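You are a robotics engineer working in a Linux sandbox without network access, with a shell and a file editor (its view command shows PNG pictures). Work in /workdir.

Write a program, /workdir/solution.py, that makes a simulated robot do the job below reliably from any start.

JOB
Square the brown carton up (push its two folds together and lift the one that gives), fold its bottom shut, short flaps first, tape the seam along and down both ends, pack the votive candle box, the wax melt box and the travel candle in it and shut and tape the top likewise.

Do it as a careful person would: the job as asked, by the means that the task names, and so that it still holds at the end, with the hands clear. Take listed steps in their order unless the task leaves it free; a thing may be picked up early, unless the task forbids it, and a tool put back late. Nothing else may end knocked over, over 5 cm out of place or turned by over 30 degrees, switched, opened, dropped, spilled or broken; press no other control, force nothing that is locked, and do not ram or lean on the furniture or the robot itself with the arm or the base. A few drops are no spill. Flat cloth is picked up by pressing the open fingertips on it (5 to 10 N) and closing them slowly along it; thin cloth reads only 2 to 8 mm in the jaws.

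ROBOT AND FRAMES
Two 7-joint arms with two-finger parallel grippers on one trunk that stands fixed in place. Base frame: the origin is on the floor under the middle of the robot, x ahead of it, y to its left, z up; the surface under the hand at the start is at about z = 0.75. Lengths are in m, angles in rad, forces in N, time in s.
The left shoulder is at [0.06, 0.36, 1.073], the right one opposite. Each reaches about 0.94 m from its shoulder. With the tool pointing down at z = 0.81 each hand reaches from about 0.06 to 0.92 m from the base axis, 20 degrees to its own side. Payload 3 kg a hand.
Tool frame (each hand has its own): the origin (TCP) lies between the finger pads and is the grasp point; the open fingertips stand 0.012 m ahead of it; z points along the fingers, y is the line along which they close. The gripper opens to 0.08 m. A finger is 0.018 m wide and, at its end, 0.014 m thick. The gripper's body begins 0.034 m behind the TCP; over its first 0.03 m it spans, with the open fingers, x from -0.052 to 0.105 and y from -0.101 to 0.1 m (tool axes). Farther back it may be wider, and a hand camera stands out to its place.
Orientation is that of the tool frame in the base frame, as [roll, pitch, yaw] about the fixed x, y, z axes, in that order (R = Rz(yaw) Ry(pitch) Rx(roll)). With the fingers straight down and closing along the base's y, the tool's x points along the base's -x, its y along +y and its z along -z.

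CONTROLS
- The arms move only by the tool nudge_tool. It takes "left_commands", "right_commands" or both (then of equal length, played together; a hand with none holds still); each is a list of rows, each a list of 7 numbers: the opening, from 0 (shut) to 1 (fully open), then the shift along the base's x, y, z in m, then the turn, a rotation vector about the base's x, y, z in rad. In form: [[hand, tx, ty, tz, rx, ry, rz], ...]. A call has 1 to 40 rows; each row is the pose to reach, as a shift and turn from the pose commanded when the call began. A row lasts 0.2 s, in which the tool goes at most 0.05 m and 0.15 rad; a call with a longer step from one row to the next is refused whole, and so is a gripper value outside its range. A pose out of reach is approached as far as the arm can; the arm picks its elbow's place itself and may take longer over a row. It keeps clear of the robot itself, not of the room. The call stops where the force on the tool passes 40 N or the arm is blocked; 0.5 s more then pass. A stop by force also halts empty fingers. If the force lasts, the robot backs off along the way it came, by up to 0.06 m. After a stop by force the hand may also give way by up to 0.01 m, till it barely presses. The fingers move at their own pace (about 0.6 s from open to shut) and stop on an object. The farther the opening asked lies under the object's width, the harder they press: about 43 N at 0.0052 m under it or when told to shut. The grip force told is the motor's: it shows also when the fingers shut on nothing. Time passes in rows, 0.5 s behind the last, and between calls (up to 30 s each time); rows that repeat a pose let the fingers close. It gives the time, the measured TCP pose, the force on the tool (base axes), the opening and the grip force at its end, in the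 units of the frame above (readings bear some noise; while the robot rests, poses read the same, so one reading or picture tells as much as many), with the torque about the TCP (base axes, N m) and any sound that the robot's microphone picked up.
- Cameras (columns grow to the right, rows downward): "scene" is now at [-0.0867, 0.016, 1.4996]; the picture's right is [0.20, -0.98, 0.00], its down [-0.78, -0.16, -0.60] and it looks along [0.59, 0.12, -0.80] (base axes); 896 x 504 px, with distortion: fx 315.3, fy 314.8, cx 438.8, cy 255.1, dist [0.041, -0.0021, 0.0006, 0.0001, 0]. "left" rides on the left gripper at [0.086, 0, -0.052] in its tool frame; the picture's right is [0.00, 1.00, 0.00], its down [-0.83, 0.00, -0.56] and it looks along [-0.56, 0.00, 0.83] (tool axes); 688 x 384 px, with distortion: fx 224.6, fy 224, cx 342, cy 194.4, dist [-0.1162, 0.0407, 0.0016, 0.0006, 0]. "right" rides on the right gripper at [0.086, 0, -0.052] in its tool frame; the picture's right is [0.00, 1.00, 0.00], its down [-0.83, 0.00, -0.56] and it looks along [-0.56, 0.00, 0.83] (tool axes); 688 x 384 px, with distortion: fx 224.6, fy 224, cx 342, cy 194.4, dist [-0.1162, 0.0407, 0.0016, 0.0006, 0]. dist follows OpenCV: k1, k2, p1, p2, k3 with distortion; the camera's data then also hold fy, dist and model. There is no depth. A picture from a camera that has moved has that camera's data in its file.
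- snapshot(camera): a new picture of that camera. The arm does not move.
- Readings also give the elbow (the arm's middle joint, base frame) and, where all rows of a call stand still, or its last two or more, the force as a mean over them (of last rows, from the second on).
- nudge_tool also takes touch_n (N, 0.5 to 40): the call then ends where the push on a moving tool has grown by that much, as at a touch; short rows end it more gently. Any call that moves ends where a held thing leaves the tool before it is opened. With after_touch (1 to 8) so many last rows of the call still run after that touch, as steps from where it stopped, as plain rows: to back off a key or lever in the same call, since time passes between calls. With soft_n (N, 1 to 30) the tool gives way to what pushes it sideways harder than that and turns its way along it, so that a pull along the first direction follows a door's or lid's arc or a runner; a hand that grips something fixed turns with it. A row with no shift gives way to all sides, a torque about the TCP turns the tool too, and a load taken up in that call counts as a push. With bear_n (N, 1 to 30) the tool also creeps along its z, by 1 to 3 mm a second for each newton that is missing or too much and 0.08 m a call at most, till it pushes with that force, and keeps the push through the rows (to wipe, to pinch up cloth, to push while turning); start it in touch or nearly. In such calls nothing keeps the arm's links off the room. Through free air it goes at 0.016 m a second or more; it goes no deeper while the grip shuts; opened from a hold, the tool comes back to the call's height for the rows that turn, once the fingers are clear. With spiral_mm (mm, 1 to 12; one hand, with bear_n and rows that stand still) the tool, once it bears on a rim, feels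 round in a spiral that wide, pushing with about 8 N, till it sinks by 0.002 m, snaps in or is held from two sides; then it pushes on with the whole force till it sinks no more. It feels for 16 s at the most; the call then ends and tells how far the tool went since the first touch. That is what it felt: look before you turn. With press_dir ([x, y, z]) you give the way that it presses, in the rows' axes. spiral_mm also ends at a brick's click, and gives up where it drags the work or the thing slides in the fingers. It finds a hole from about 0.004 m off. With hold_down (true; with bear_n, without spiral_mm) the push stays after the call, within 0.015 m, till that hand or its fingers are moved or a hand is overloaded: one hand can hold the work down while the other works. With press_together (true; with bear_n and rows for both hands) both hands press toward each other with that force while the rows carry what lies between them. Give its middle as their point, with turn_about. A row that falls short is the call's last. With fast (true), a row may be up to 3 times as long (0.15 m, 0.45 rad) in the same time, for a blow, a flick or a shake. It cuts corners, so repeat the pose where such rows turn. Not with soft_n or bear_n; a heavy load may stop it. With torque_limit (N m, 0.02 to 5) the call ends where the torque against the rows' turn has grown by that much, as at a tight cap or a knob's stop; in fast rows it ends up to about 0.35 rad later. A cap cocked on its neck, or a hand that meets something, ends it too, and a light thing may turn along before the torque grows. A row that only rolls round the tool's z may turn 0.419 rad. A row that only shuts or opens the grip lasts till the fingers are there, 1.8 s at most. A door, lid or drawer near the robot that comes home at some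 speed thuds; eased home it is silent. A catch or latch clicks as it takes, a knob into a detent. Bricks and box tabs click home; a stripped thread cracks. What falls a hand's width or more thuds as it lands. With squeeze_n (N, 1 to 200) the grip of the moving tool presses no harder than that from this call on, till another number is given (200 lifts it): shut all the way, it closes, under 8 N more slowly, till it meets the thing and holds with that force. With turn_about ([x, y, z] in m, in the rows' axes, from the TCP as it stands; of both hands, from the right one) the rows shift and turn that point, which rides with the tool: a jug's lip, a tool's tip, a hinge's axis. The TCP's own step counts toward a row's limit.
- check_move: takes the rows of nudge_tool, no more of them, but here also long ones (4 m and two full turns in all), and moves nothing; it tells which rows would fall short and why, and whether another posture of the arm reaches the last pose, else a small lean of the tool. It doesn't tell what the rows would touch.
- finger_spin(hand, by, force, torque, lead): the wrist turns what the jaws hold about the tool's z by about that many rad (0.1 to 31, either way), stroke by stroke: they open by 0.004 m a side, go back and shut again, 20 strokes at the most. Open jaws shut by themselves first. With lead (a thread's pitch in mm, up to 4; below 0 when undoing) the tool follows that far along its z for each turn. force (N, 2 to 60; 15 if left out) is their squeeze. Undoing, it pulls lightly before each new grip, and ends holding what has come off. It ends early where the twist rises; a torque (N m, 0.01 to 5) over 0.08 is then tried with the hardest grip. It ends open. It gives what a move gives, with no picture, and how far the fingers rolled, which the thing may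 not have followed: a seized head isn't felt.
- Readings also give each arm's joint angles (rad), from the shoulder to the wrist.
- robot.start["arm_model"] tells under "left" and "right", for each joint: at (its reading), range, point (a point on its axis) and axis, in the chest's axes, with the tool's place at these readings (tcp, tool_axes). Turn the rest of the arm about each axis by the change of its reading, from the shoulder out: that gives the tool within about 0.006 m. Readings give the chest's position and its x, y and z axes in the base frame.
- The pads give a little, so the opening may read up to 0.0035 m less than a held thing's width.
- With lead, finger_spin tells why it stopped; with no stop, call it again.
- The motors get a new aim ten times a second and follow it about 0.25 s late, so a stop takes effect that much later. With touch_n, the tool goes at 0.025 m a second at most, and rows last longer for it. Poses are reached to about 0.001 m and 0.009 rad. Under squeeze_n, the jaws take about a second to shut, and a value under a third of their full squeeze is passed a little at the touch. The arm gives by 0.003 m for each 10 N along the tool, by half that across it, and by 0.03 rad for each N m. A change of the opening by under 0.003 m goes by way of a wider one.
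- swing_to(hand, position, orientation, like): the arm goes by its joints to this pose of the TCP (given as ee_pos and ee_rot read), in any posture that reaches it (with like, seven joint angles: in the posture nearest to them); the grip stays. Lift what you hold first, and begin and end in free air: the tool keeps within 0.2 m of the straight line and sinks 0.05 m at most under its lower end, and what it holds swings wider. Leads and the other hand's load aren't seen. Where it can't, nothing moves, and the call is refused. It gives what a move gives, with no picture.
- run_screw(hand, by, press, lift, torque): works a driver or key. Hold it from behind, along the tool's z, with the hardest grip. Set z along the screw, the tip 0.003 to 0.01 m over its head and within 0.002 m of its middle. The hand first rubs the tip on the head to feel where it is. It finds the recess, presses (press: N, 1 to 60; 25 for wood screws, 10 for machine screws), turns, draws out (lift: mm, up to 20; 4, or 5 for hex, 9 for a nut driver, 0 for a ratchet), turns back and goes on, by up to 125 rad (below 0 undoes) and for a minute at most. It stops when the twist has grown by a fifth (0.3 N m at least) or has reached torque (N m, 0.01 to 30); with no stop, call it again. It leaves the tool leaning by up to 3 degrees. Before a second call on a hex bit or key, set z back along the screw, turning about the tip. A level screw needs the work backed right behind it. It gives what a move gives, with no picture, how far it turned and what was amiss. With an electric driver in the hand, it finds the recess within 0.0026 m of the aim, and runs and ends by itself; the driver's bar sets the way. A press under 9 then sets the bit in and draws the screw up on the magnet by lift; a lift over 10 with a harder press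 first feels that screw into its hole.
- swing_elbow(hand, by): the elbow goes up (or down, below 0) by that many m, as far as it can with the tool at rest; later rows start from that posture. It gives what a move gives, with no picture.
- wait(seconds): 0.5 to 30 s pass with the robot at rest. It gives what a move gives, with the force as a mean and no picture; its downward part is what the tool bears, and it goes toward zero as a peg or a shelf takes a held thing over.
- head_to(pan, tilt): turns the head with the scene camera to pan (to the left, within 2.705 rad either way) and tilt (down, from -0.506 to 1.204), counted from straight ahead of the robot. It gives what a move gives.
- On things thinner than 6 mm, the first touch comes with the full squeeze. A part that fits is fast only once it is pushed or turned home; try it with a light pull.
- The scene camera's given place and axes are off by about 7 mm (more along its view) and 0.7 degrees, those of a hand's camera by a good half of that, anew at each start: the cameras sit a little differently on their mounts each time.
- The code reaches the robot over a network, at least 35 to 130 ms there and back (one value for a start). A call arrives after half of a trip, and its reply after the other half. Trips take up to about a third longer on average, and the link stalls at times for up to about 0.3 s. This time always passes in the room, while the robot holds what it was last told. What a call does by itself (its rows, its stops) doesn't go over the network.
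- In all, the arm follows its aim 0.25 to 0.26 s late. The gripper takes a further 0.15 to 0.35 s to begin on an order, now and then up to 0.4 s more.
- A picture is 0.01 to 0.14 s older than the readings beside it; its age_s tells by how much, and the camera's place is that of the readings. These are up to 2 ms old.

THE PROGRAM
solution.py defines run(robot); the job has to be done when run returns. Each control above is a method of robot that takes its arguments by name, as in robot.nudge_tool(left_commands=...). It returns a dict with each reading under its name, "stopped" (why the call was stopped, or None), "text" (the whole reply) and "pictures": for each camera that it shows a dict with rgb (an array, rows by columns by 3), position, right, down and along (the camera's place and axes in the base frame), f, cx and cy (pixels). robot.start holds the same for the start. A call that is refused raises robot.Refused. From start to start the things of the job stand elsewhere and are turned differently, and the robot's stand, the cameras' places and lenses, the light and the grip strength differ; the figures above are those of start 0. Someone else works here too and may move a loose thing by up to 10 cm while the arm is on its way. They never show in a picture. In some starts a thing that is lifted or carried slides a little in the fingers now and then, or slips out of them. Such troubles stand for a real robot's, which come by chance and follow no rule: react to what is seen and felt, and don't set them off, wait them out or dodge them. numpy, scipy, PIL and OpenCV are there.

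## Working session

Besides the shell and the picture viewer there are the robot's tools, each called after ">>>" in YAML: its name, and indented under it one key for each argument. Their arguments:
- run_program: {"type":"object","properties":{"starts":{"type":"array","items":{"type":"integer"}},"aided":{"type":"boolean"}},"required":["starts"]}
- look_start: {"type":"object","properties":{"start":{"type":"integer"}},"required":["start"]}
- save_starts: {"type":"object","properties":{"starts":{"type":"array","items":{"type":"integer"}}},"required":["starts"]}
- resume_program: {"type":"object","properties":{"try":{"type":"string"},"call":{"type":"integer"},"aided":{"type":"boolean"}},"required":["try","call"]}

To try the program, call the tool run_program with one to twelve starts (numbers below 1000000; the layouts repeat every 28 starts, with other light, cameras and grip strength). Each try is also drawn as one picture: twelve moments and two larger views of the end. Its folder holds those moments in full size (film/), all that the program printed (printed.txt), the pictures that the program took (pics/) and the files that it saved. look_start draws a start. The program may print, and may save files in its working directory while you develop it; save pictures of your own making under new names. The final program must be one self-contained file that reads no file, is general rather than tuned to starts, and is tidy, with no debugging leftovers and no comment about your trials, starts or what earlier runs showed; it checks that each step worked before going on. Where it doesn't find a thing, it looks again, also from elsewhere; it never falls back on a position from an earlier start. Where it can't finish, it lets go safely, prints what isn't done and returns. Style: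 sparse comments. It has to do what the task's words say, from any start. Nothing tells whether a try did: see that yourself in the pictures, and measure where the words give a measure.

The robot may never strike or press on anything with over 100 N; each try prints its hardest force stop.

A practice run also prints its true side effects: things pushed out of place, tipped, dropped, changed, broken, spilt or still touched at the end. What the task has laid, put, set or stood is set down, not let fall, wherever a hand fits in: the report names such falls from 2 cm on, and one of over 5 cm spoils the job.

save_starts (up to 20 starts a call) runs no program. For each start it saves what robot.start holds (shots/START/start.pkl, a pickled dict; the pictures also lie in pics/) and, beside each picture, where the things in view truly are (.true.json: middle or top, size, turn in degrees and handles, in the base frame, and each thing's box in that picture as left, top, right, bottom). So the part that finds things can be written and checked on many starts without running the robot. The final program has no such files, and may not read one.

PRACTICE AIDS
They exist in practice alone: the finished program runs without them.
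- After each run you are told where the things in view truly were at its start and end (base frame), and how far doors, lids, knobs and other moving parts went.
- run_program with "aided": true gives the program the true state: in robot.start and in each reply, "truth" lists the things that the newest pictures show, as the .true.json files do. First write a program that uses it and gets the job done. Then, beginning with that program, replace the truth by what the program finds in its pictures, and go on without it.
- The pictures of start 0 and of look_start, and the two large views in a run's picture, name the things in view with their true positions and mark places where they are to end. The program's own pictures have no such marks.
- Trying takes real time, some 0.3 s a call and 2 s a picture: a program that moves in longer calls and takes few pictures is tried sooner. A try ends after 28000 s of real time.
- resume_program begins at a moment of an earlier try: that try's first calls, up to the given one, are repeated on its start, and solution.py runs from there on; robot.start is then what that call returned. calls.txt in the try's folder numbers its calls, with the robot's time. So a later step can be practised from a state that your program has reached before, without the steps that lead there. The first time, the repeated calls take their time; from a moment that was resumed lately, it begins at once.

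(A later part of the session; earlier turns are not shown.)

```bash
cd /workdir && cat src/g_site.py src/h_eyes.py
```

```text
STANDING = np.array([(0.105 * np.cos(a), 0.105 * np.sin(a), TABLE + z, 0.028) for a in np.arange(20) * np.pi / 10 for z in (0.03, 0.1)]
                    + lattice(both(0.04), both(0.04), [TABLE + 0.03], 0.04))
LYING = np.array(lattice(np.linspace(-0.1085, 0.1085, 12), np.linspace(-0.16, 0.16, 17), [TABLE + 0.005], 0.01))


def swept(ways):
    return np.vstack([hand_balls(way.poses, finger_balls(way.opening), *way.load) for way in ways])


def thinned(balls):
    balls = balls[balls[:, 2] - balls[:, 3] < TABLE + 0.28]
    balls = balls[np.argsort(balls[:, 2] - balls[:, 3])]
    return balls[np.unique(np.round(balls / [0.02, 0.02, 0.03, 0.01]), axis=0, return_index=True)[1]]


def carried(balls, frames):
    """Balls given about HOME, moved to each of the frames."""
    return np.vstack([np.column_stack([f.o + HOME.local(balls[:, :3]) @ f.R.T, balls[:, 3]]) for f in frames])


def gaps_at(balls, frames, blocks):
    """The clearance of balls given about HOME, if it is under 0.01, at each of the frames."""
    origins, turns, gaps = np.array([f.o for f in frames]), np.array([f.R.T for f in frames]), np.full(len(frames), 0.01)
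    for block in blocks:
        low = balls[balls[:, 2] - balls[:, 3] - TABLE < block.middle[2] + block.half[2] + 0.01]
        near = block.distance(origins + EZ * block.middle[2]) < np.hypot(*low[:, :2].T).max(initial=0) + 0.07
        at = origins[near, None] + HOME.local(low[:, :3]) @ turns[near]
        gaps[near] = np.minimum(gaps[near], (block.distance(at) - low[:, 3]).min(1, initial=1))
    return gaps


def route_through(*frames):
    route = [frames[0]]
    for a, b in zip(frames, frames[1:]):
        n = int(max(np.linalg.norm(b.o - a.o) / 0.015, abs(wrap(b.yaw - a.yaw)) / 0.08)) + 1
        route += [a.toward(b, (k + 1) / n) for k in range(n)]
    return route


def strokes_of(route):
    count = int(abs(wrap(route[-1].yaw - route[0].yaw)) / (50 * DEG)) + 1
    cuts = np.linspace(0, len(route) - 1, count + 1).round().astype(int)
    return [route[a:b + 1] for a, b in zip(cuts, cuts[1:])]


def hands_apart(*poses):
    a, b = (hand_balls([pose]) for pose in poses)
    return (np.linalg.norm(a[:, None, :3] - b[:, :3], axis=-1) - a[:, 3:] - b[:, 3]).min()


class Planner:
    """Finds places for the carton where both arms can work on it, and tells which goods are in the way there."""

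    def __init__(self, rig, table):
        self.rig, self.table = rig, table
        self.ignore, self.spurned = ('carton', *GOODS), []

    def fixed(self):
        return [block for name, blocks in self.rig.room.items() if name not in self.ignore for block in blocks]

    def inside(self, point):
        return self.table.local(point)[..., 0]

    def hindering(self, balls):
        return [name for name in GOODS if clearance(balls, self.rig.room.get(name, [])) < 0.003]

    def cut_off(self, name, f, site):
        """Tells if no hand will get at one of the goods once the carton stands open."""
        ways = Carrying(name, self.table).moving_ways(f, f, 0.21, Sight('upright', site, SPREAD))
        return self.rig.choose(ways, (name, 'carton'), 0.3)[0] < 0.3

    def cramped(self, f):
        return any(self.rig.choose(ways, enough=0.1)[0] < 0.1 for ways in closing_moves(f))

    def landing(self, tube, ends):
        """The first of the ends to which both hands can tip the tube with ease, else the best."""
        def mark(end):
            return min(0.4, *(self.rig.choose(Tipping('tube', tube, end).ways(side), self.ignore, 0.4)[0] for side in SIDES))
        return ends[0] if len(set(ends)) == 1 else max(ends, key=mark)

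    def crowding(self, cloud, frames, moved=()):
        """The cost, at each frame, of what the balls of a cloud would meet."""
        costs = 40 * np.maximum(0, 0.003 - gaps_at(cloud, frames, self.fixed()))
        return costs + sum(0.25 * (gaps_at(cloud, frames, self.rig.room.get(name, [])) < 0.003) for name in GOODS if name not in moved)

    def cheapest(self, frames, costs, moves_at, ignore=None):
        """Tries frames in the order of their cost; gives the best one and the ways that were chosen for its moves."""
        spots, best = np.array([[*f.o[:2], f.yaw] for f in frames]), (np.inf, None, None)

        def near(f):
            return np.exp(-(((spots - [*f.o[:2], f.yaw]) / (0.035, 0.035, 9 * DEG)) ** 2).sum(1))

        costs += 0.5 * sum(map(near, self.spurned))
        for _ in range(40):
            k = np.argmin(costs)
            if costs[k] > min(best[0] - 0.1, 9):
                break
            worst, chosen, moves = 0.8, [], moves_at(frames[k])
            for ways in moves or []:
                mark, way = self.rig.choose(ways, ignore or self.ignore)
                worst, chosen = min(worst, mark), chosen + [way]
                if worst < 0.05 or costs[k] + 2.5 * (0.8 - worst) > best[0]:
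                    break
            else:
                if moves:
                    best = costs[k] + 2.5 * (0.8 - worst), frames[k], chosen
            note_site(frames[k], costs[k], worst, chosen, self.rig)  # DEV
            costs += (np.clip(0.8 - worst, 0.1, 1) if moves else 0.5) * near(frames[k])
            costs[k] = np.inf
        if best[1] is None:
            raise Unreachable('there is no room on the table')
        return best[1:]

    def work_site(self):
        places = grid(HOME, (0.36, 0.68), (-0.44, 0.3), 0.015)
        places = places[(self.inside(places) > 0.08) & (self.inside(places) < 0.33)]
        places = places[np.hypot(places[:, 0], np.abs(places[:, 1]) + 0.3) < 0.92]
        frames = [Frame(x, y, yaw * DEG) for x, y, _ in places for yaw in np.interp(y, [-0.35, -0.1], [20, 3]) + np.array([-6, 0, 6])]
        costs = np.array([0.25 * (((f.o[0] - 0.5) / 0.1) ** 2 + (np.clip(f.o[1] - 0.04, -0.2, 1) / 0.15) ** 2)
                          + 10 * max(0, 0.125 - self.inside(f.o)) for f in frames]) + np.tile([0.05, 0, 0.05], len(places))
        moves = closing_moves(HOME) + [Tipping('side', HOME, HOME).ways(side) for side in SIDES]
        cloud = thinned(np.vstack([swept([ways[1 if ways[0].load else 0] for ways in moves]), STANDING]))
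        site, chosen = self.cheapest(frames, costs + self.crowding(cloud, frames), closing_moves)
        return site, np.vstack([swept(chosen), carried(STANDING, [site])])

    def turning_site(self, site, moved):
        frames = [site] + [Frame(x, y, site.yaw + yaw * DEG) for x, y, _ in grid(site, both(0.1), both(0.08), 0.02) for yaw in (-10, 0, 10)]
        frames = [f for f in frames if f is site or self.inside(f.o) > 0.085]
        costs = np.array([0.7 * (f is not site) + 3 * np.linalg.norm(f.o - vec(0.5, site.o[1], TABLE)) + abs(f.yaw - site.yaw) * 0.3 for f in frames])
        cloud = thinned(np.vstack([swept([Tipping('side', HOME, HOME).ways(side)[0] for side in SIDES]), STANDING]))
        f, chosen = self.cheapest(frames, costs + self.crowding(cloud, frames, moved), lambda f: turning_moves(site, f))
        return f, np.vstack([swept(chosen), carried(STANDING, [f, f.toward(site, 0.5)])])

    def drag_route(self, start, end):
        """The shortest route with one bend along which the flat carton meets nothing that has to stay."""
        rim, fixed = LYING[(np.abs(LYING[:, :2]) > [0.1, 0.155]).any(1)], self.fixed()
        least = min(0.004, clearance(carried(rim, [start]), fixed) - 0.002)
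        middle = start.toward(end, 0.5)
        bends = [Frame(*p[:2], start.toward(end, share).yaw) for p in grid(middle, both(0.12), both(0.12), 0.02) for share in (0.5, 0.15, 0.85)]
        bends = [bend for bend, gap in zip(bends, gaps_at(rim, bends, fixed)) if gap > least and self.inside(bend.o) > 0.08]
        for bend in sorted(bends, key=lambda b: np.linalg.norm(b.o - middle.o) + 0.03 * abs(wrap(b.yaw - middle.yaw)))[:80]:
            route = route_through(start, bend, end)
            if gaps_at(rim, route, fixed).min() > least:
                return route

    def drag_hands(self, stroke, ignore):
        """Ways for both hands to press on opposite ends of the flat carton, with their mark."""
        points = [sign * vec(x, y) for x, y in ((0, 0.14), (0.08, 0.135), (-0.08, 0.135), (0.1, 0.09), (-0.1, 0.09)) for sign in (1, -1)]
        across = stroke[len(stroke) // 2].R[1, :2]
        best = -9.0, []
        for point in sorted(points, key=lambda p: -across @ unit(p))[:4]:
            (a, left), (b, right) = (self.rig.choose(drag_ways(stroke, side, point * OUT[side]), ignore, 0.6) for side in SIDES)
            mark = min(a, b, min(hands_apart(p, q) for p, q in zip(left.poses, right.poses)) / 0.03)
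            best = (mark, [left, right]) if mark > best[0] or not best[1] else best
            if mark > 0.6:
                break
        return best

    def squaring_site(self, flat, ends, moved):
        def moves_from(f, route):
            squaring = Squaring(f)
            yield from map(squaring.ways, SIDES)
            yield from map(Tipping('tube', squaring.tube(), self.landing(squaring.tube(), ends)).ways, SIDES)
            for stroke in strokes_of(route) if route else ():
                yield from ([way] for way in self.drag_hands(stroke, self.ignore)[1])

        def moves_at(f):
            route = None if f is flat else self.drag_route(flat, f)
            return moves_from(f, route) if route or f is flat else None

        site = ends[0]
        places = grid(site, both(0.12), both(0.15), 0.015)
        frames = [flat] + [Frame(x, y, yaw * DEG) for x, y, _ in places for yaw in range(-32, 25, 8)]
        frames = [f for f in frames if self.inside(f.o) > 0.08 and self.inside(f.at(0, FOLD)) > -0.04 and abs(wrap(f.yaw)) < 0.7]
        costs = np.array([0.3 * (f is not flat) + np.linalg.norm(f.o - flat.o) + 0.1 * abs(wrap(f.yaw - flat.yaw)) + 0.6 * wrap(f.yaw) ** 2
                          + 2 * np.linalg.norm(f.at(0, 0.03) - site.o) + 6 * max(0, 0.13 - self.inside(f.o)) for f in frames])
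        squaring = Squaring(HOME)
        clasps = [way._replace(poses=way.poses[:6]) for side in SIDES for way in Tipping('tube', squaring.tube(), squaring.tube()).ways(side)[:1]]
        cloud = thinned(np.vstack([swept(squaring.ways('left')[:1] + squaring.ways('right') + clasps), LYING]))
        f, chosen = self.cheapest(frames, costs + self.crowding(cloud, frames, moved), moves_at)
        if f is flat:
            return f, swept(chosen)
        return f, np.vstack([swept(chosen), carried(LYING, self.drag_route(flat, f)[1:])])

    def parking(self, name, start, site, needed, height, carton):
        """A free place for one of the goods, out of the balls that the work needs, from where it can be packed."""
        others = [block for key, blocks in self.rig.room.items() if key != name for block in blocks]
        needed = thinned(needed[needed[:, 2] - needed[:, 3] < TABLE + 0.055])
        places = grid(self.table, (0.05, 0.6), (-1.1, -0.135), 0.02)
        places = places[(np.hypot(places[:, 0] - 0.06, np.abs(places[:, 1]) - 0.36) < 0.76) & (np.linalg.norm(places - start.o, axis=1) < 0.6)]
        turns = {round(wrap(yaw - start.yaw, np.pi), 2) for yaw in (start.yaw, self.table.yaw, self.table.yaw + np.pi / 2)}
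        frames = [Frame(*p[:2], start.yaw + by) for p in places for by in (turns if 'box' in name else [0])]
        own = np.array(lattice(np.linspace(-1, 1, 3) * (GOODS[name][1][0] - 0.045) / 2, [0], [TABLE + 0.02], 0.038))
        frames = [f for f, gap in zip(frames, gaps_at(own, frames, others)) if gap > 0.004 and clearance(needed, blocks_of(name, f)) > 0.012]
        if not frames:
            raise Failed(f'there is no free place for the {name}')
        goods = Carrying(name, self.table)
        hand = thinned(hand_balls([goods.grip(HOME)], finger_balls(1.0)))
        costs = np.array([np.linalg.norm(f.o - start.o) + np.linalg.norm(f.o - site.o) + 0.05 * abs(f.yaw - start.yaw) for f in frames])
        costs += np.minimum(0.5, 30 * (0.01 - gaps_at(hand, frames, others))) * ('box' in name)
        return self.cheapest(frames, costs, lambda f: [goods.packing_ways(f, site), goods.moving_ways(start, f, height, carton)], (name, 'carton'))[0]

STANCE_SIZES = {'flat': (0.1185, FOLD, 0.013), 'tube': (0.1185, 0.104, 0.148), 'inverted': (0.106, 0.076, 0.238),
                'side': (0.1185, 0.076, 0.207), 'upright': (0.106, 0.076, 0.17)}


def carton_block(sight):
    x, y, z = STANCE_SIZES[sight.stance]
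    if sight.stance in RIM:
        y = max(y, HALF_WIDE - FLAP * np.sin(min(sight.flaps[:2]) * DEG))
        z -= FLAP * (1 - np.cos(np.clip(min(sight.flaps), 0, 90) * DEG))
    return Block(sight.frame, both(x), both(y), (0, z))


class Eyes:
    """Keeps track of where the things are, and tells the rig what stands in the room."""

    def __init__(self, rig):
        self.rig, self.cameras = rig, {name: Camera(name) for name in ('scene', *SIDES)}
        self.models = {'tape gun': GUN, **{name: goods_model(name) for name in GOODS}}
        self.at, self.views, self.leaflets, self.panels = {}, [], [], []
        self.table = self.places = self.sight = self.carton = self.alarm = None

    def view(self, name, picture=None, loads=True):
        rig, balls = self.rig, []
        for side in SIDES:
            at, radius = rig.body(Way(side, None, rig.width(side) / 0.08, None, rig.load[side] * loads), rig.joints(side))
            balls += list(zip(at, radius))[(len(LINKS) + len(HAND)) * (side == name):]
        if picture is None:
            reply = rig.robot.snapshot(camera=name)
            note_snap(rig, reply)  # DEV
            picture = reply['pictures'][name]
        return View(self.cameras[name], picture, balls)

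    def look(self, *names):
        self.views = [self.view(name) for name in names or self.cameras]
        return self.views

    def look_at(self, f):
        f = Frame(*f.o[:2], np.clip(wrap(f.yaw, np.pi / 2), -0.3, 0.3))
        first, second = sorted(SIDES, key=lambda side: OUT[side] * f.local(self.rig.aimed[side][0])[1])
        for side in first, second:
            with suppress(Unreachable):
                self.rig.enter(look_ways(f, side), (), beside=side == second)
        return self.look()

    def note(self, name, frame):
        self.at[name], self.rig.room[name] = frame, blocks_of(name, frame)
        note_thing(self.rig, name, frame)  # DEV

    def lose(self, name, side):
        """A thing that has left a hand is to be sought under it."""
        self.at[name] = Frame(*self.rig.aimed[side][0][:2], self.at[name].yaw)

    def note_carton(self, sight, values=None):
        self.sight, self.carton, self.rig.room['carton'] = sight, sight.frame, [carton_block(sight)]
        model = carton_model(sight.stance, sight.flaps)
        self.panels = model.placed([*self.carton.o[:2], self.carton.yaw, *(model.values if values is None else values)])
        if sight.stance != 'flat':
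            self.panels[:1] = self.panels[0][[[0, 1, 2, 3], [4, 5, 6, 7], [0, 1, 4, 5], [2, 3, 6, 7]]]

    def seek(self, name, views, places):
        """Looks for the gun or one of the goods among some places."""
        model = self.models[name]
        yaws = np.arange(0, 360, 12) if name == 'tape gun' else np.arange(0, 180, 20 if 'box' in name else 180)
        frame, mark = find(views, model, places, yaws * DEG)
        if mark > 0.4:
            fit = Fit(views, [model], [frame])
            note_fit(name, fit, mark)  # DEV
            if fit.found > 0.3 and fit.count > 12:
                return fit.frame

    def find_again(self, name, views):
        """Finds a thing where it was, or near by."""
        last = self.at[name]
        fit = Fit(views, [self.models[name]], [last])
        note_fit(name, fit)  # DEV
        if fit.found > 0.55 and fit.agree > 0.75 and fit.count > 20:
            return fit.frame
        return self.seek(name, views, grid(last, both(0.14), both(0.14), 0.012))

    def locate(self, name, views=None, sides=SIDES):
        """Finds a thing anew, from other places if need be, and tells how far it is from where it was thought to be."""
        last = self.at.get(name)
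        views = views or self.views
        frame = (last and self.find_again(name, views)) or self.seek(name, views, self.places)
        for spot in self.lookouts(last):
            if frame:
                break
            frame = self.seek(name, self.look_over(spot, sides), self.places)
        if not frame:
            raise Failed(f'the {name} is nowhere to be seen')
        self.note(name, frame if not last or name == 'tape gun' else frame.facing(last.yaw, np.pi if 'box' in name else 1e-6))
        return self.at[name].off(last, 0.04) if last else 1.0

    def lookouts(self, last):
        spots = [self.table.moved(x, y) for x, y in ((0.2, -0.2), (0.38, -0.25), (0.2, -0.5), (0.2, -0.8), (0.38, -0.75))]
        return [last] + sorted(spots, key=lambda spot: np.linalg.norm(spot.o - last.o)) if last else spots

    def look_over(self, spot, sides=SIDES):
        """Pictures of a spot from the hand that reaches it better, and from the head."""
        def ways(side):
            toward = unit((self.rig.arm[side].shoulder - spot.o) * [1, 1, 0])
            return [Way(side, [(spot.o + toward * back + EZ * height, leaning(turn(EZ, by * DEG) @ toward, 0))], self.rig.grip[side])
                    for back, height in ((0.05, 0.3), (0.15, 0.33), (-0.04, 0.33)) for by in (0, 50, -50)]
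        free = [side for side in sides[::1 if spot.o[1] > 0 else -1] if not self.rig.load[side]]
        try:
            return self.look(self.rig.enter([way for side in free for way in ways(side)], (), len(sides) < 2).side, 'scene')
        except Unreachable:
            return self.look()

    def note_table(self, views):
        self.table = find_table(views)
        self.places = grid(self.table, (0.02, 0.66), (-1.3, -0.03), 0.015)
        self.leaflets = find_leaflets(views, self.table)
        self.rig.room['walls'] = blocks_of('walls', self.table)
        self.rig.room['leaflets'] = [block for frame in self.leaflets for block in blocks_of('leaflet', frame)]

    def survey(self):
        """Finds the table and all that is on it, and sets the cameras right against each other."""
        first = [self.view(name, picture) for name, picture in self.rig.robot.start['pictures'].items()]
        self.note_table(first)
        flat, mark = find_flat(first, self.places)
        middle = flat if mark > 0.4 else self.table.moved(0.22, -0.5)
        views = self.look_at(Frame(min(middle.o[0], 0.6), np.clip(middle.o[1], -0.3, 0.15), 0))
        flat, mark = find_flat(views, self.places)
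        for spot in self.lookouts(None):
            if mark < 0.4:
                views = views + self.look_over(spot)
                flat, mark = find_flat(views, self.places)
        if mark < 0.4:
            raise Failed('the flat carton is nowhere to be seen')
        found = {name: self.seek(name, views, self.places) or self.seek(name, first, self.places) for name in self.models}
        found = {name: frame for name, frame in found.items() if frame}
        fit = Fit(first + views, [FLAT, *map(self.models.get, found)], [flat, *found.values()], list(self.cameras.values()), (16, 10, 6, 4))
        note_fit('all', fit)  # DEV
        for name, state in zip(found, fit.states[1:]):
            self.note(name, Frame(*state))
        self.note_carton(Sight('flat', fit.frame.moved(yaw=np.pi * (slot_side(views, fit.frame) < 0))))
        note_box(self.rig, 'flat', self.carton, [])  # DEV
        self.note_table(first + views)
        for name in self.models:
            if name not in found:
                self.locate(name)
        known = [corners_of(block) for name, blocks in self.rig.room.items() if name != 'walls' for block in blocks]
        self.rig.room['clutter'] = find_clutter(first + views, self.table, known)
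        note_room(self)  # DEV

    def fit_carton(self, views, guess):
        model = carton_model(guess.stance, guess.flaps)
        fit = Fit(views, [model], [guess.frame])
        if fit.found < (0.6 if model is FLAT else 0.3) or fit.agree < 0.72:
            places = grid(guess.frame, both(0.14), both(0.14), 0.012)
            if model is FLAT:
                starts = [find_flat(views, places)[0].facing(guess.frame.yaw)]
            else:
                starts = [find(views, model, places, [guess.frame.yaw + by * DEG])[0] for by in (0, -20, 20, -45, 45)]
            fit = max([fit] + [Fit(views, [model], [start]) for start in starts], key=lambda fit: fit.count)
        note_fit(guess.stance, fit)  # DEV
        return fit

    def see_carton(self, guesses, misses=0):
        """Finds the carton anew, as the one of the guesses that fits best, and notices what else has been moved."""
        self.rig.room['carton'] = [carton_block(guess) for guess in guesses]
        views = self.look_at(guesses[0].frame.moved(*0.06 * bool(misses) * vec(-np.sin(2 * misses), np.cos(2 * misses))))
        fit, guess = max(((self.fit_carton(views, guess), guess) for guess in guesses), key=lambda pair: pair[0].count * pair[0].agree)
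        if fit.found < 0.25 or fit.agree < 0.6:
            raise Failed('the carton does not stand as it should')
        self.note_carton(Sight(guess.stance, fit.frame, tuple(fit.values[1:5] / DEG) or guess.flaps), fit.values)
        note_box(self.rig, guess.stance, self.carton, fit.values)  # DEV
        for name, model in self.models.items():
            last = self.at.get(name)
            if name in self.rig.room and vacant(views, model.placed([*last.o[:2], last.yaw]), 0.003) > 0.4:
                self.locate(name, views)

    def see_shut(self, guesses):
        """Measures the carton while the left hand holds it shut."""
        views = self.look('scene', 'right')
        fits = [Fit(views, [carton_model(guess.stance, guess.flaps)], [guess.frame]) for guess in guesses]
        for fit in fits: note_fit('shut', fit); print('   ', fit.frame, fit.doubt, (fit.values[:5] / DEG).round())  # DEV
        if max(fit.count for fit in fits) > 1.2 * fits[0].count + 10:
            raise Failed('the flaps are not shut')
        if fits[0].agree > 0.7 and fits[0].doubt[:2].max() < 0.002:
            self.note_carton(guesses[0]._replace(frame=fits[0].frame), fits[0].values)
        else:
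            self.note_carton(guesses[0])
        note_box(self.rig, guesses[0].stance, self.carton, fits[0].values)  # DEV

    def check_carton(self, *cameras):
        """A last look before the hands close in; it sounds the alarm once for each place."""
        if not (self.alarm and self.alarm.off(self.carton) < 0.006):
            share = vacant(self.look('scene', *cameras), self.panels, 0.006)
            print(f'  vacant {share:.3f}')  # DEV
            if share > 0.03:
                self.alarm = self.carton
                raise Failed('the carton has been moved')

    def see_tape(self):
        """Tells if tape lies along the seam and down both ends, as far as the hands can look."""
        f, top = self.carton, RIM[self.sight.stance] + CARD / 2
        seam = [tape_shade(self.views, f, x, top) for x in np.linspace(-0.09, 0.09, 7)]
        tails = []
        for end in 1, -1:
            with suppress(Unreachable):
                views = self.look(self.rig.enter(end_look_ways(f, top, end), ()).side)
                tails += [tape_shade(views, f, end * (HALF_LONG + CARD / 2), top - down) for down in (0.015, 0.03)]
                print('  tail', np.round([tape_shade(views, f, end * (HALF_LONG + CARD / 2), top - down) for down in np.arange(0.01, 0.08, 0.005)], 1))  # DEV
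        print('  tape', np.round(seam, 2), np.round(tails, 2))  # DEV
        return min(seam + tails) > 0.2

    def gun_in_hand(self):
        """How deep the gun lies between the pads and how it is turned there; None if the hand's camera cannot tell."""
        view, tool = self.view('right', loads=False), self.rig.pose('right')
        guesses = [held_gun_model(tool, depth, pivot * DEG) for depth, pivot in ((0, 0), (0, 7), (0, -5), (0.008, 0), (0.016, 0), (0.016, -10))]
        fits = [Fit([view], [guess], [HOME], reaches=(24, 12, 6, 4)) for guess in guesses]
        fit = max(fits, key=lambda fit: fit.count * (1.3 if fit is fits[0] else 1))
        print('  held', (fit.values[:3] * 1000).round(1), (fit.values[3:] / DEG).round(1), fit.count, round(fit.agree, 2))  # DEV
        return fit.values[2:4] if fit.count > 45 and fit.agree > 0.65 else None
```

```bash
cd /workdir && cat src/i_roll.py; sed -n 1,260p src/j_job.py
```

```text
class Rolling:
    """Guides the gun's roller over the carton by feel. Tape sticks only where it is pressed firmly, and on the end walls
    that pries a weak grip open; so there the hand is twisted about its grip, which leaves the gun where it is."""

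    UP, ON = vec(0, 1), vec(-1, 0)

    def __init__(self, rig, moves, far, near):
        rig.wait()
        self.rig, self.moves, self.near = rig, moves, near
        self.at, self.pitch, self.twist = vec(moves.END + 0.012, moves.top + 0.05), far, 0.0
        self.rest, self.width, rig.heard = self.load(), rig.width('right'), ''

    def go(self, by=0.0, pitch=None, step=0.004):
        self.at, self.pitch = self.at + by, pitch or self.pitch
        p, R = self.moves.pose(*self.at, self.pitch)
        self.rig.go({'right': [(p, turn(self.moves.f.y, self.twist * DEG) @ R)]}, step, 12 * step)
        self.note()  # DEV

    def note(self):  # DEV
        if FINE[0]: state(self.rig, f'   {(self.at * 1000).round(1)} p{self.pitch:.0f} tw{self.twist:.1f} N{self.felt(self.ON):.1f},{self.felt(-self.UP):.1f} w{(self.rig.width("right") - self.width) * 1000:.1f} r{self.rig.heard.count("rip")}')  # DEV

    def load(self):
        """Force along the seam, force upward and torque, less the torque of the gun's weight."""
        f, pitch = self.moves.f, self.pitch * DEG
        return vec(*self.rig.force('right') @ f.R[:, ::2], self.rig.torque('right') @ f.y - 0.21 * np.cos(pitch) - 0.09 * np.sin(pitch))

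    def felt(self, way):
        """How hard the roller presses one way; the torque is the finer reading."""
        x, z = (self.moves.f.o - self.moves.pose(0, 0, self.pitch)[0]) @ self.moves.f.R[:, ::2]
        return -way @ np.linalg.lstsq([[1, 0], [0, 1], [20 * z, -20 * x]], (self.load() - self.rest) * (1, 1, 20), rcond=None)[0]

    def meet(self, way, force, give):
        for _ in range(14):
            missing = force - self.felt(way)
            if missing < 0.2 * force:
                return
            self.go(way * min(missing * give, 0.003))
        raise Failed('the roller did not meet the carton')

    def wring(self, way, force):
        while self.felt(way) < force and abs(self.twist) < 17:
            self.twist -= way[0] * (2.0 if self.rig.width('right') > self.width + 0.0004 else 1.0)
            self.go()

    def roll_on_wall(self, way, force, height):
        self.meet(way, 2.0, 0.0013)
        self.wring(way, force)
        for rise in np.diff(np.linspace(self.at[1], height, 6)):
            self.go(self.UP * rise)
            self.wring(way, force)

    def round_edge(self, way, force, aside, mark):
        """Steps one way as far as a mark, and aside wherever the edge stands against that."""
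        for _ in range(40):
            if self.felt(way) > force:
                self.go(aside * 0.002)
            elif (mark - self.at) @ way > 0:
                self.go(way * 0.0025)
            else:
                return
        raise Failed('the roller did not get round the edge')

    def up_far_end(self):
        moves = self.moves
        for force in 4.6, 5.2, 5.7:
            self.go(vec(moves.END + 0.012 - self.at[0], 0))
            self.go(vec(0, moves.low - self.at[1]), step=0.015)
            self.roll_on_wall(self.ON, force, moves.top - 0.002)
            self.twist = 0.0
            self.go()
            if 'rip' in self.rig.heard:
                return self.onto_top()
        raise Failed('the tape did not take')

    def onto_top(self):
        """Where the roller meets the top tells how far the gun has slid out of the hand."""
        self.round_edge(self.ON, 2.2, self.UP, self.at + self.ON * 0.021)
        self.meet(-self.UP, 9.0, 0.0003)
        slid = self.at[1] + 0.0025 - self.moves.top - ROLLER
        self.moves.reach += slid
        self.at += slid * vec(np.cos(self.pitch * DEG), -np.sin(self.pitch * DEG))

    def along(self, *xs):
        for x in xs:
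            self.go(vec(x - self.at[0], 0), np.interp(x, [-0.08, -0.03, 0.05], [self.near, 70, self.moves.TOP]))
            self.go(self.UP * np.clip((self.felt(-self.UP) - 9) * 0.0003, -0.002, 0.003))

    def down_near_end(self):
        top = self.at[1]
        self.round_edge(-self.UP, 3.0, self.ON, self.at - self.UP * 0.02)
        self.roll_on_wall(-self.ON, 5.0, top - ROLLER - self.moves.TAIL)

    def cut(self):
        for pitch in range(47, 70, 3):
            self.go(self.ON * (blade_lead(pitch) - blade_lead(self.pitch)), pitch, 0.005)
            self.wring(-self.ON, 5.0)
            if 'snap' in self.rig.heard:
                self.twist = 0.0
                self.go(self.ON * 0.02, step=0.005)
                return self.go(self.UP * 0.1, step=0.02)
        raise Failed('the tape was not cut')


class Job:
    def __init__(self, robot):
        self.rig = Rig(robot)
        self.eyes = Eyes(self.rig)
        self.planner = self.site = self.turning = self.needed = self.gun_home = None
        self.creased, self.cut, self.taped, self.packed = set(), set(), set(), set()
        self.outcomes, self.failures, self.shifted = [], Counter(), False

    def work(self):
        for _ in range(120):
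            step = self.next_step()
            if not step:
                return
            checkpoint(self, step.__name__)  # DEV
            try:
                step()
            except Exception as trouble:
                print(f'Trouble in {step.__name__}: {trouble}')
                note_end(self)  # DEV
                self.failures[step.__name__] += 1
                self.let_go()
                if self.failures[step.__name__] > 5:
                    return self.give_up()
                if isinstance(trouble, Unreachable) and self.needed is not None:
                    self.needed = None
                    self.planner.spurned += [self.site, self.turning] * (self.failures[step.__name__] > 1)
                if self.eyes.sight and step != self.review:
                    self.outcomes.append(self.eyes.sight)

    def next_step(self):
        """What is to be done next, going by what was last seen."""
        if not self.planner:
            return self.survey
        if self.rig.load['right']:
            return self.lay_gun
        if self.outcomes:
            return self.review
        if self.gun_home:
            return self.take_gun
        if 'upright' in self.taped:
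            return None
        if self.needed is None:
            return self.plan
        stance, f, (*longs, _, _) = self.eyes.sight
        if stance == 'flat':
            return self.square
        if min(longs) > -28 and self.planner.hindering(self.needed):
            return self.clear
        if stance not in RIM or stance in self.taped:
            return self.tip
        off = f.facing(self.site.yaw).off(self.site, 0.2)
        if np.abs(longs).max() < 18 and not self.packed and off > 0.03 + 0.02 * self.failures['carry']:
            return self.carry
        if stance == 'upright' and len(self.packed) < len(GOODS):
            return self.pack if max(longs) < -28 else self.spread_longs
        if min(longs) < -22:
            return self.raise_longs
        if not self.shifted and off > (0.008 if self.failures['seal'] else 0.03) and self.planner.cramped(f):
            return self.shift
        return self.seal if stance in self.creased else self.crease_shorts

    def give_up(self):
        rig = self.rig
        if rig.load['right']:
            with suppress(Failed):
                self.lay_gun()
        if rig.load['right']:
            rig.move({'right': [rig.shifted('right', -0.5 * EZ)]}, step=0.02, touch_n=3)
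            rig.set_grip('right', 0.7)
            self.let_go()

    def undone(self):
        sealed = [stance for stance in self.taped if self.failures[stance] < 3]
        parts = {'squaring the carton up': self.eyes.sight and self.eyes.sight.stance != 'flat',
                 'shutting and taping the bottom': 'inverted' in sealed,
                 **{f'packing the {name}': name in self.packed for name in GOODS},
                 'shutting and taping the top': 'upright' in sealed, 'putting the tape gun back': not self.gun_home}
        return [part for part, done in parts.items() if not done]

    def let_go(self):
        """Frees the hands after a mishap and draws them up; the gun is kept until it can be laid down."""
        rig, table, paths = self.rig, self.eyes.table, {}
        rig.spare_walls({side: [rig.aimed[side]] for side in SIDES})
        rig.wait()
        for side in SIDES:
            if rig.load[side] and not rig.holds(side):
                rig.load[side] = ()
                self.eyes.lose('tape gun', side)
            if not rig.load[side] and rig.grip[side] < 0.05 and rig.width(side) > 0.0015:
                rig.set_grip(side, min(1.0, rig.width(side) / 0.08 + 0.25))
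            p, R = rig.aimed[side]
            back = p + (0.015 * EZ if rig.load[side] else -0.02 * R[:, 2])
            out = back + 0.02 * EZ + (from_window(table, back) if table else 0)
            paths[side] = [(back, R), (out, R), (vec(*out[:2], max(out[2], TABLE + 0.3 + 0.12 * bool(rig.load[side]))), R)]
        if rig.move(paths, step=0.02):
            for side in SIDES:
                rig.move({side: paths[side][2:]}, step=0.02)

    def survey(self):
        self.eyes.survey()
        self.planner = Planner(self.rig, self.eyes.table)

    def plan(self):
        planner = self.planner
        self.site, closing = planner.work_site()
        self.turning, turning = planner.turning_site(self.site, planner.hindering(closing))
        self.needed = np.vstack([closing, turning, swept(gun_ways(self.eyes.at['tape gun']))])
        print('site', self.site, 'turning', self.turning)  # DEV

    def review(self):
        """Sees what has become of the carton, and finds what has slipped out of a hand."""
        eyes = self.eyes
        eyes.see_carton(self.outcomes, self.failures['review'])
        stance, f, flaps = eyes.sight
        if stance in self.cut and min(flaps[:2]) > 75:
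            if eyes.see_tape():
                self.taped.add(stance)
            else:
                print('The tape does not run along the seam and down both ends.')
                self.failures[stance] += 1
                if self.failures[stance] > 2:
                    self.taped.add(stance)
        for name in eyes.models:
            if name not in self.rig.room and name not in self.packed:
                eyes.locate(name)
                if name in GOODS and stance == 'upright' and (np.abs(f.local(eyes.at[name].o)[:2]) < (HALF_LONG, HALF_WIDE)).all():
                    self.packed.add(name)
                    del self.rig.room[name]
        if self.gun_home and eyes.at['tape gun'].off(self.gun_home) < 0.025:
            self.gun_home = None
        self.outcomes, self.cut = [], set()

    def clear(self, more=()):
        """Puts goods that are in the way aside."""
        needed = np.vstack([self.needed, *more])
        for _ in range(6):
            names = self.planner.hindering(needed)
            if not names:
                return
            self.park(names[0], needed)
        raise Failed('the goods could not be put out of the way')

    def lay_flat(self):
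        """Clears the way and slides the flat carton to where it can be squared."""
        eyes, planner, goal = self.eyes, self.planner, None
        for _ in range(7):
            if goal is None:
                goal, balls = planner.squaring_site(eyes.carton, (self.turning, self.site), planner.hindering(self.needed))
                print('flat', eyes.carton, 'to', goal)  # DEV
                self.clear([balls])
                for name in GOODS:
                    if not self.failures['square'] and planner.cut_off(name, eyes.at[name], self.site):
                        self.park(name, np.vstack([self.needed, balls]))
                eyes.see_carton([eyes.sight])
            flat = eyes.carton
            off = flat.off(goal, FOLD)
            if off < 0.03 and min(self.rig.choose(Squaring(flat).ways(side))[0] for side in SIDES) > 0.05:
                return
            route = planner.drag_route(flat, goal) if off > 0.004 else None
            if route is None or planner.hindering(carried(LYING, route[len(route) // 3:])):
                goal = None
            else:
                self.drag(strokes_of(route)[0])
        raise Failed('the flat carton could not be laid ready')

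    def drag(self, stroke):
        rig = self.rig
        ways = self.planner.drag_hands(stroke, ('carton',))[1]
        rig.enter_both(ways[:1], ways[1:])
        self.eyes.check_carton(*SIDES)
        rig.go({way.side: [raised(way.poses[1], 0.004)] for way in ways}, step=0.005, touch_n=15)
        gone = rig.bear(dict.fromkeys(SIDES, -EZ), 4, 0.016)
        rig.go({way.side: [raised(pose, 0.004 - gone[way.side]) for pose in way.poses[2:-1]] for way in ways}, step=0.012)
        state(rig, 'dragged')  # DEV
        rig.go({way.side: [raised(way.poses[-2], 0.01), way.poses[-1]] for way in ways}, step=0.03)
        self.eyes.see_carton([Sight('flat', stroke[-1])])

    def square(self):
        self.lay_flat()
        rig, f = self.rig, self.eyes.carton
        moves = Squaring(f)
        lean = rig.enter_both(*map(moves.ways, SIDES))[0].style
        self.eyes.check_carton(*SIDES)
        rig.go({side: [raised(moves.beside(side, 0.008), 0.025)] for side in SIDES}, step=0.03)
        rig.go({side: [moves.beside(side, 0.008), moves.beside(side, 0.0)] for side in SIDES}, step=0.005)
        rig.bear({side: -OUT[side] * f.y for side in SIDES}, 21, 0.025)
        left, right = (rig.pose(side) for side in SIDES)
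        moves.gives = f.local(right[0] + right[1] @ vec(0, -0.04, TIP))[1]
        moves.long = f.local(left[0])[1] - 0.009 - moves.gives - 0.14
        moves.pushed = {side: OUT[side] * (rig.pose(side)[0] - rig.aimed[side][0]) @ f.y for side in SIDES}
        state(rig, f'pushed {moves.gives:.4f} {moves.long:.4f}')  # DEV
        if abs(moves.long - 0.2) > 0.008:
            raise Failed('the hands did not meet the two folds')
        self.outcomes = [Sight('tube', f.moved(0, 0.005))]
        for first, last in ((2, 25), (25, 60), (60, 85)):
            rig.go({side: [moves.opening(side, a, lean) for a in arc(first, last, 3)[1:]] for side in SIDES}, step=0.008)
            state(rig, f'opened {last}')  # DEV
        rig.bear({'right': -EZ}, 19, 0.012)
        state(rig, 'borne')  # DEV
        rig.go({'left': [rig.shifted('left', f.y * 0.02 + EZ * 0.01), rig.shifted('left', f.y * 0.07 + EZ * 0.14)]}, step=0.03)

        def round_from(pose, first, angle, by=0.0):
            return pose[0] + 0.14 * f.R @ vec(0, np.cos(first * DEG) - np.cos(angle * DEG), np.sin(angle * DEG) - np.sin(first * DEG)) + by, pose[1]

        # The folds are pushed well past square, since they spring back.
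        rig.go({'right': [round_from(rig.aimed['right'], 81.5, a) for a in arc(84, 134, 3)]}, step=0.01)
        rig.wait(2)
        state(rig, 'creased')  # DEV
        easing = [round_from(rig.pose('right'), 135, a, np.interp(a, [100, 135], [0.007, 0]) * EZ - np.interp(a, [100, 120], [0.005, 0]) * f.y)
                  for a in arc(132, 82, 3)]
        rig.go({'right': easing + [(easing[-1][0] - f.y * 0.03 + EZ * 0.03, easing[-1][1])]}, step=0.01)

    def tip(self):
        stance, f, _ = sight = self.eyes.sight
        end = self.planner.landing(f, (self.turning, self.site)) if stance == 'tube' else self.turning
        self.clasp(Tipping(stance, f, end), [Sight(TIPPED[stance], end.moved(yaw=np.pi / 2 * (stance == 'tube'))), sight._replace(frame=end)])

    def shift(self):
        sight, self.shifted = self.eyes.sight, True
        self.clasp(Shifting(sight.stance, sight.frame, self.site), [sight._replace(frame=self.site)])

    def clasp(self, moves, outcomes):
        rig, f = self.rig, moves.start
        style = {way.side: way.style for way in rig.enter_both(*map(moves.ways, SIDES))}
        self.eyes.check_carton(*SIDES)

        def poses(*at):
            return {side: [moves.pose(side, style[side], *where) for where in at] for side in SIDES}

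        rig.go(poses((0, 0.014, 0.02), (0, 0.012), (0, 0.003)), step=0.02)
        gap = 0.003
        for _ in range(8):
            push = np.mean([OUT[side] * rig.force(side) @ f.y for side in SIDES])
            if push > 6.5:
                break
            gap -= min(0.003, (9 - push) * GIVE)
            rig.go(poses((0, gap)), step=0.003)
        else:
            raise Failed('the hands did not meet the carton')
        state(rig, f'clasped {gap:.4f} {list(style.values())}')  # DEV
        self.outcomes = outcomes
        rig.go({side: moves.carry(side, style[side], gap) for side in SIDES}, step=0.015, angle=0.08)
        rig.go(poses((1, gap)), step=0.003)
        state(rig, 'set down')  # DEV
        rig.go(poses((1, gap + 0.003), (1, 0.012)), step=0.005)
        rig.go(poses((1, 0.03, 0.09)))

    def carry(self):
        rig, sight = self.rig, self.eyes.sight
        way = rig.enter(pinch_ways(sight.frame, self.site, RIM[sight.stance]))
        side = way.side
        self.eyes.check_carton(side)
        rig.go({side: way.poses[1:2]}, step=0.02)
        rig.set_grip(side, 0)
        state(rig, f'pinched {side} {rig.width(side):.4f}')  # DEV
        if rig.width(side) < 0.001:
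            raise Failed('the fingers missed the flap')
        self.outcomes = [sight._replace(frame=self.site)]
```

```bash
cd /workdir && sed -n 261,521p src/j_job.py
```

```text
        rig.go({side: way.poses[2:-2]}, step=0.012, angle=0.08)
        rig.go({side: way.poses[-2:-1]}, step=0.004)
        rig.set_grip(side, 0.5)
        rig.go({side: [raised(rig.aimed[side], 0.055)]})

    def folding(self):
        stance, f, flaps = self.eyes.sight
        return Folding(f, RIM[stance], flaps)

    def crease_shorts(self):
        """Folds both short flaps in, past level, since they spring back."""
        rig, sight, folding = self.rig, self.eyes.sight, self.folding()
        side, crease = rig.enter(folding.short_ways()).side, 106 if sight.stance == 'inverted' else 103
        self.eyes.check_carton(side)
        self.outcomes = [sight._replace(flaps=(*sight.flaps[:2], 50, 50))]
        for end in (1, -1):
            def at(angle, force=None):
                return folding.short(side, end, angle, force)
            rig.go({side: [raised(at(0, 0), 0.02), at(0, -9)]}, step=0.03)
            rig.go({side: [at(0)]}, step=0.002)
            state(rig, 'on short')  # DEV
            rig.go({side: [at(a) for a in arc(0, crease)]}, step=0.01)
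            state(rig, 'short')  # DEV
            rig.go({side: [at(a, 0) for a in arc(crease, 60, 12)] + [raised(at(60, 0), 0.055)]})
        self.creased.add(sight.stance)

    def shut_longs(self, folding):
        """Folds the long flaps over the short ones; ends with the left fingertips across the seam."""
        rig, f, start = self.rig, folding.f, folding.start['right']
        if start < 25:
            lean = rig.enter(folding.hold_ways()).style
            self.eyes.check_carton('left')
            rig.go({'left': [folding.hold(lean, 0.052)]}, step=0.02)
            rig.go({'left': [folding.hold(lean)]}, step=0.004)
            state(rig, 'held')  # DEV
        rig.enter(folding.right_ways(), beside=start < 25)
        rig.go({'right': [folding.right(start, -9)]}, step=0.01)
        rig.go({'right': [folding.right(a) for a in arc(start, max(45, start))]}, step=0.005)
        state(rig, 'right 45')  # DEV
        if start < 25:
            rig.go({'left': [folding.hold(lean, 0.02)]}, step=0.01)
            rig.go({'left': [(folding.hold(lean, 0.095)[0] + f.y * 0.005, leaning(f.y, max(10, lean) * DEG))]}, step=0.02)
        rig.go({'right': [folding.right(a) for a in arc(max(45, start), 90)]}, step=0.01)
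        rig.go({'right': [folding.right(a, 0) for a in arc(90, 45, 12)] + [folding.right_face(45, 0.008)]}, step=0.01)
        rig.go({'right': [folding.right_face(a, -0.002) for a in arc(50, 90)] + [folding.right_face(90, -0.004)]}, step=0.01)
        state(rig, 'right shut')  # DEV
        style, start = rig.enter(folding.left_ways(), beside=True).style, folding.start['left']
        rig.go({'left': [folding.left(style, start, -9)]}, step=0.01)
        rig.go({'left': [folding.left(style, a) for a in arc(start, max(62, start))]}, step=0.005)
        state(rig, 'left 62')  # DEV
        if rig.force('left')[2] < 1.2 and start < 40:
            raise Failed('the left flap slipped off the fingertips')
        rig.go({'left': [folding.left(style, a) for a in arc(max(62, start), 90)] + [(*folding.left(style, 90), 0.22)] * 3}, step=0.005)
        rig.go({'left': [folding.left(style, 90, 20)], 'right': [folding.right_face(90, 0.004)]}, step=0.002)
        rig.go({'right': [folding.right_face(90, 0.02), raised(rig.shifted('right', -f.y * 0.1), 0.12)]})
        state(rig, 'seam held')  # DEV
        if rig.force('left')[2] < 3:
            raise Failed('the left hand is not on the seam')

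    def seal(self):
        sight, folding, self.shifted = self.eyes.sight, self.folding(), False
        self.outcomes = [sight._replace(flaps=(left, right, 50, 50)) for left, right in ((45, 45), (sight.flaps[0], 45))]
        self.shut_longs(folding)
        self.outcomes.insert(0, sight._replace(flaps=(90, 90, 90, 90)))
        self.eyes.see_shut(self.outcomes)
        folding = self.folding()
        self.rig.room['carton'] = [Block(folding.f, both(0.13), both(0.095), (0, folding.rim + 0.02))]
        self.tape(folding, self.bring_gun(folding))
        self.cut.add(sight.stance)

    def bring_gun(self, folding):
        """Brings the gun behind the carton; if it has slid in the hand on the way, it is gripped anew."""
        rig, moves = self.rig, Taping(folding.f, folding.rim)
        if rig.choose(moves.ways(), enough=0)[0] < 0:
            raise Unreachable('the tape gun cannot be led over the carton')
        for _ in range(5):
            gripped = self.take_gun(moves.ways())
            way = rig.enter(moves.ways(), beside=True)
            if not rig.holds('right'):
                raise Failed('the tape gun slipped out')
            seen = self.eyes.gun_in_hand()
            if seen is not None and (np.abs([[1, 0], [0, 1], [1, moves.reach]] @ (seen - gripped)) < (0.007, 7 * DEG, 0.011)).all():
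                return Rolling(rig, moves, *way.style)
            self.lay_gun(True)
        raise Failed('the tape gun keeps sliding in the hand')

    def take_gun(self, onward=()):
        """Grips the handle right at the roll, where the head's weight turns it least; tells how it lies in the hand."""
        rig, eyes, ignore = self.rig, self.eyes, ('tape gun', 'carton')
        for _ in range(6):
            ways = gun_ways(eyes.at['tape gun'], onward)
            rig.enter(ways if rig.choose(ways, ignore)[0] > 0.15 else gun_ways(eyes.at['tape gun']), ignore, bool(onward))
            if eyes.locate('tape gun', eyes.look('right', 'scene'), ('right',)) > 0.012:
                continue
            f = eyes.at['tape gun']
            self.gun_home, behind = self.gun_home or f, gun_grip(f.moved(-0.006))
            rig.go({'right': [raised(behind, 0.035)]}, step=0.03)
            if not rig.move({'right': [raised(behind, 0.002)]}, step=0.01, touch_n=5):
                rig.go({'right': [gun_grip(f.moved(0.001))]}, step=0.004)
                rig.set_grip('right', 0)
                gripped = eyes.gun_in_hand()
                if abs(rig.width('right') - 0.022) < 0.004:
                    rig.move({'right': gun_lift(f.moved(0.001))}, 0.008, 0.05)
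                    rig.wait()
                    state(rig, f'gun {rig.width("right"):.4f} {rig.now["right_grip_force"]}')  # DEV
                    if rig.holds('right'):
                        rig.load['right'] = (GUN_BALLS,)
                        del rig.room['tape gun']
                        return np.zeros(2) if gripped is None else gripped
                rig.set_grip('right', 0.7)
            rig.go({'right': [rig.shifted('right', EZ * 0.05), raised(behind, 0.2)]})
            eyes.locate('tape gun', eyes.look('right', 'scene'), ('right',))
        raise Failed('the tape gun could not be gripped')

    def lay_gun(self, beside=False):
        rig, eyes = self.rig, self.eyes
        homes = [self.gun_home.moved(x, y) for x, y in ((0, 0), (0, 0.018), (0, -0.018), (-0.018, 0))]
        ways = [Way('right', [raised(gun_lift(home)[-1], 0.03), raised(gun_grip(home), 0.03)], 0.0, home, [GUN_BALLS]) for home in homes]
        home = rig.enter(ways, (), beside).style
        seen = eyes.gun_in_hand()
        held = (0, 0) if seen is None else (max(0, seen[0]), seen[1])
        rig.move({'right': [raised(gun_grip(home, tilt, held), 0.005) for tilt in arc(33, 0)]}, 0.005, 0.06, touch_n=10)
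        if not rig.holds('right'):
            raise Failed('the tape gun slipped out')
        rig.bear({'right': -EZ}, 1.5, 0.03)
        rig.set_grip('right', 0.7)
        rig.load['right'] = ()
        eyes.note('tape gun', home)
        rig.go({'right': [raised(gun_grip(home.moved(-0.005)), 0.002), raised(gun_grip(home), 0.13)]}, step=0.005, touch_n=15)
        eyes.locate('tape gun', eyes.look('right', 'scene'), ('right',) if beside else SIDES)
        if eyes.at['tape gun'].off(self.gun_home) < 0.03:
            self.gun_home = None
        elif not beside:
            raise Failed('the tape gun is not back in its place')

    def tape(self, folding, rolling):
        """The left hand holds the seam ahead of the roller, and then the carton beside the tape."""
        rig, f = self.rig, folding.f
        rolling.up_far_end()
        state(rig, f'top {rolling.at} rips {rig.heard.count("rip")} {rolling.pitch} {rolling.near} reach {rolling.moves.reach:.4f}')  # DEV
        rolling.along(0.08, 0.06, 0.04, 0.02)
        rig.go({'left': [rig.shifted('left', EZ * 0.03)]}, step=0.006)
        rig.move({'left': [rig.shifted('left', f.R @ vec(-0.02, 0.1, 0.02))]})
        rig.enter(folding.pin_ways(), beside=True)
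        rig.go({'left': [folding.pin(0.004)]}, step=0.012)
        rig.bear({'left': -EZ}, 10, 0.016)
        rolling.along(0.0, -0.02, -0.035, -0.05, -0.065, -0.08, -0.095)
        rolling.down_near_end()
        state(rig, f'near wall {rolling.at} rips {rig.heard.count("rip")}')  # DEV
        rolling.cut()
        state(rig, f'cut {rolling.pitch}')  # DEV
        rig.go({'left': [folding.pin(0.05)]}, step=0.02)

    def spread_longs(self):
        rig, sight, folding = self.rig, self.eyes.sight, self.folding()
        rig.enter_both(*map(folding.spread_ways, SIDES))
        self.eyes.check_carton(*SIDES)
        self.outcomes = [sight._replace(flaps=SPREAD)]
        rig.go({side: [folding.wing(side, 0, -1, 0.01)] for side in SIDES}, step=0.015)
        rig.go({side: [folding.wing(side, a, -1) for a in arc(0, -95)] for side in SIDES}, step=0.01)
        rig.go({side: [folding.wing(side, a, -1) for a in arc(-95, -40, 12)] + [raised(folding.wing(side, -30, -1), 0.08)] for side in SIDES}, step=0.015)

    def raise_longs(self):
        rig, sight, folding = self.rig, self.eyes.sight, self.folding()
        rig.enter_both(*map(folding.raise_ways, SIDES))
        self.eyes.check_carton(*SIDES)
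        self.outcomes = [sight._replace(flaps=(-8, -8, 0, 0))]
        rig.go({side: [folding.wing(side, -55, 1, 0.02)] for side in SIDES}, step=0.02)
        rig.go({side: [folding.wing(side, a, 1) for a in arc(-55, -5)] for side in SIDES}, step=0.008)
        rig.move({side: [folding.wing(side, a, 1) for a in arc(-5, 16)] for side in SIDES}, step=0.005, touch_n=12)
        rig.go({side: [folding.wing(side, -5, 1, 0.02), raised(folding.wing(side, -5, 1, 0.025), 0.06)] for side in SIDES}, step=0.015)

    def pick(self, goods, ways_from):
        """Grips one of the goods after a last look at it."""
        rig, eyes, name = self.rig, self.eyes, goods.name
        for _ in range(5):
            way = rig.enter(ways_from(eyes.at[name]), (name, 'carton'))
            side = way.side
            if eyes.locate(name, eyes.look(side, 'scene')) > 0.012:
                continue
            path = goods.visit(eyes.at[name], way.style, 0.1)
            rig.go({side: path[:3]}, step=0.025)
            if not rig.move({side: path[3:]}, step=0.01, touch_n=4):
                rig.set_grip(side, 0)
                state(rig, f'picked {name} {rig.width(side):.4f} {way.side} {np.round(way.style, 1)}')  # DEV
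                if 0.02 < rig.width(side) < goods.wide + 0.008:
                    return way
                rig.set_grip(side, way.opening)
            rig.go({side: path[2::-1]}, step=0.025)
            eyes.locate(name, eyes.look(side, 'scene'))
        raise Failed(f'the {name} could not be gripped')

    def move_goods(self, goods, height, ways_from, put):
        """Picks one of the goods, lifts it to a height and has it put down; if that fails, it goes back to its place."""
        rig, way = self.rig, self.pick(goods, ways_from)
        side, start = way.side, self.eyes.at[goods.name]
        del rig.room[goods.name]
        try:
            rig.go({side: [raised(rig.aimed[side], 0.02)]}, step=0.01)
            rig.go({side: goods.visit(start, way.style, height)[2::-1]}, step=0.03)
            put(way)
        except Failed:
            self.eyes.lose(goods.name, side)
            if rig.holds(side):
                p, R = rig.aimed[side]
                rig.go({side: [(p + from_window(goods.table, p) + EZ * max(0, TABLE + height + 0.03 - p[2]), R)]})
                self.set_down(goods, way, start, height)
            raise

    def set_down(self, goods, way, place, height):
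        rig, side, path = self.rig, way.side, goods.setting(place, way.style, height)
        rig.go({side: path[:3] + [raised(path[3], 0.012)]}, step=0.03)
        rig.move({side: [raised(path[3], -0.002)]}, step=0.004, touch_n=5)
        rig.set_grip(side, way.opening)
        self.eyes.note(goods.name, place)
        rig.go({side: goods.setting(place, way.style, 0.1)[2::-1]}, step=0.025)
        self.eyes.locate(goods.name, self.eyes.look(side, 'scene'))

    def park(self, name, needed):
        goods, height = Carrying(name, self.eyes.table), 0.08 if self.eyes.sight.stance == 'flat' else 0.21
        end = self.planner.parking(name, self.eyes.at[name], self.site, needed, height, self.eyes.sight)
        print('park', name, self.eyes.at[name], end)  # DEV
        self.move_goods(goods, height, lambda f: goods.moving_ways(f, end, height, self.eyes.sight), lambda way: self.set_down(goods, way, end, height))

    def pack(self):
        rig, eyes, name = self.rig, self.eyes, next(name for name in GOODS if name not in self.packed)
        goods, carton = Carrying(name, eyes.table), eyes.carton
        over, put = goods.packing(carton)

        def lower(way):
            side = way.side
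            rig.go({side: [over]}, step=0.03)
            eyes.check_carton()
            rig.go({side: [raised(put, 0.04)]}, step=0.025)
            rig.go({side: [raised(put, 0.012)]}, step=0.007)
            for _ in range(4):
                above = rig.aimed[side][0][2] - put[0][2]
                if above > 0.0005 and rig.force(side)[2] < 20:
                    rig.go({side: [rig.shifted(side, -EZ * min(above, 0.004))]})
            state(rig, f'lowered {rig.pose(side)[0][2] - put[0][2]:.4f} {rig.width(side):.4f}')  # DEV
            rig.set_grip(side, (goods.wide + 0.012) / 0.08)
            rig.go({side: [over]}, step=0.025)
            inside = grid(carton, both(0.085), both(0.055), 0.005) + EZ * 0.05
            share = (eyes.view(side).shows(GOODS[name][0], inside) > 0).mean()
            print(f'  packed share {share:.2f}')  # DEV
            if share < 0.025:
                raise Failed(f'the {name} is not in the carton')
            self.packed.add(name)

        if rig.choose(goods.packing_ways(eyes.at[name], carton), (name, 'carton'))[0] < 0.2:
            self.park(name, carried(STANDING, [carton]))
        self.move_goods(goods, 0.2, lambda f: goods.packing_ways(f, carton), lower)
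        if len(self.packed) == len(GOODS):
            self.outcomes = [eyes.sight]


def run(robot):
    job = Job(robot)
    job.work()
    if job.undone():
        print('Not done:', ', '.join(job.undone()))
```

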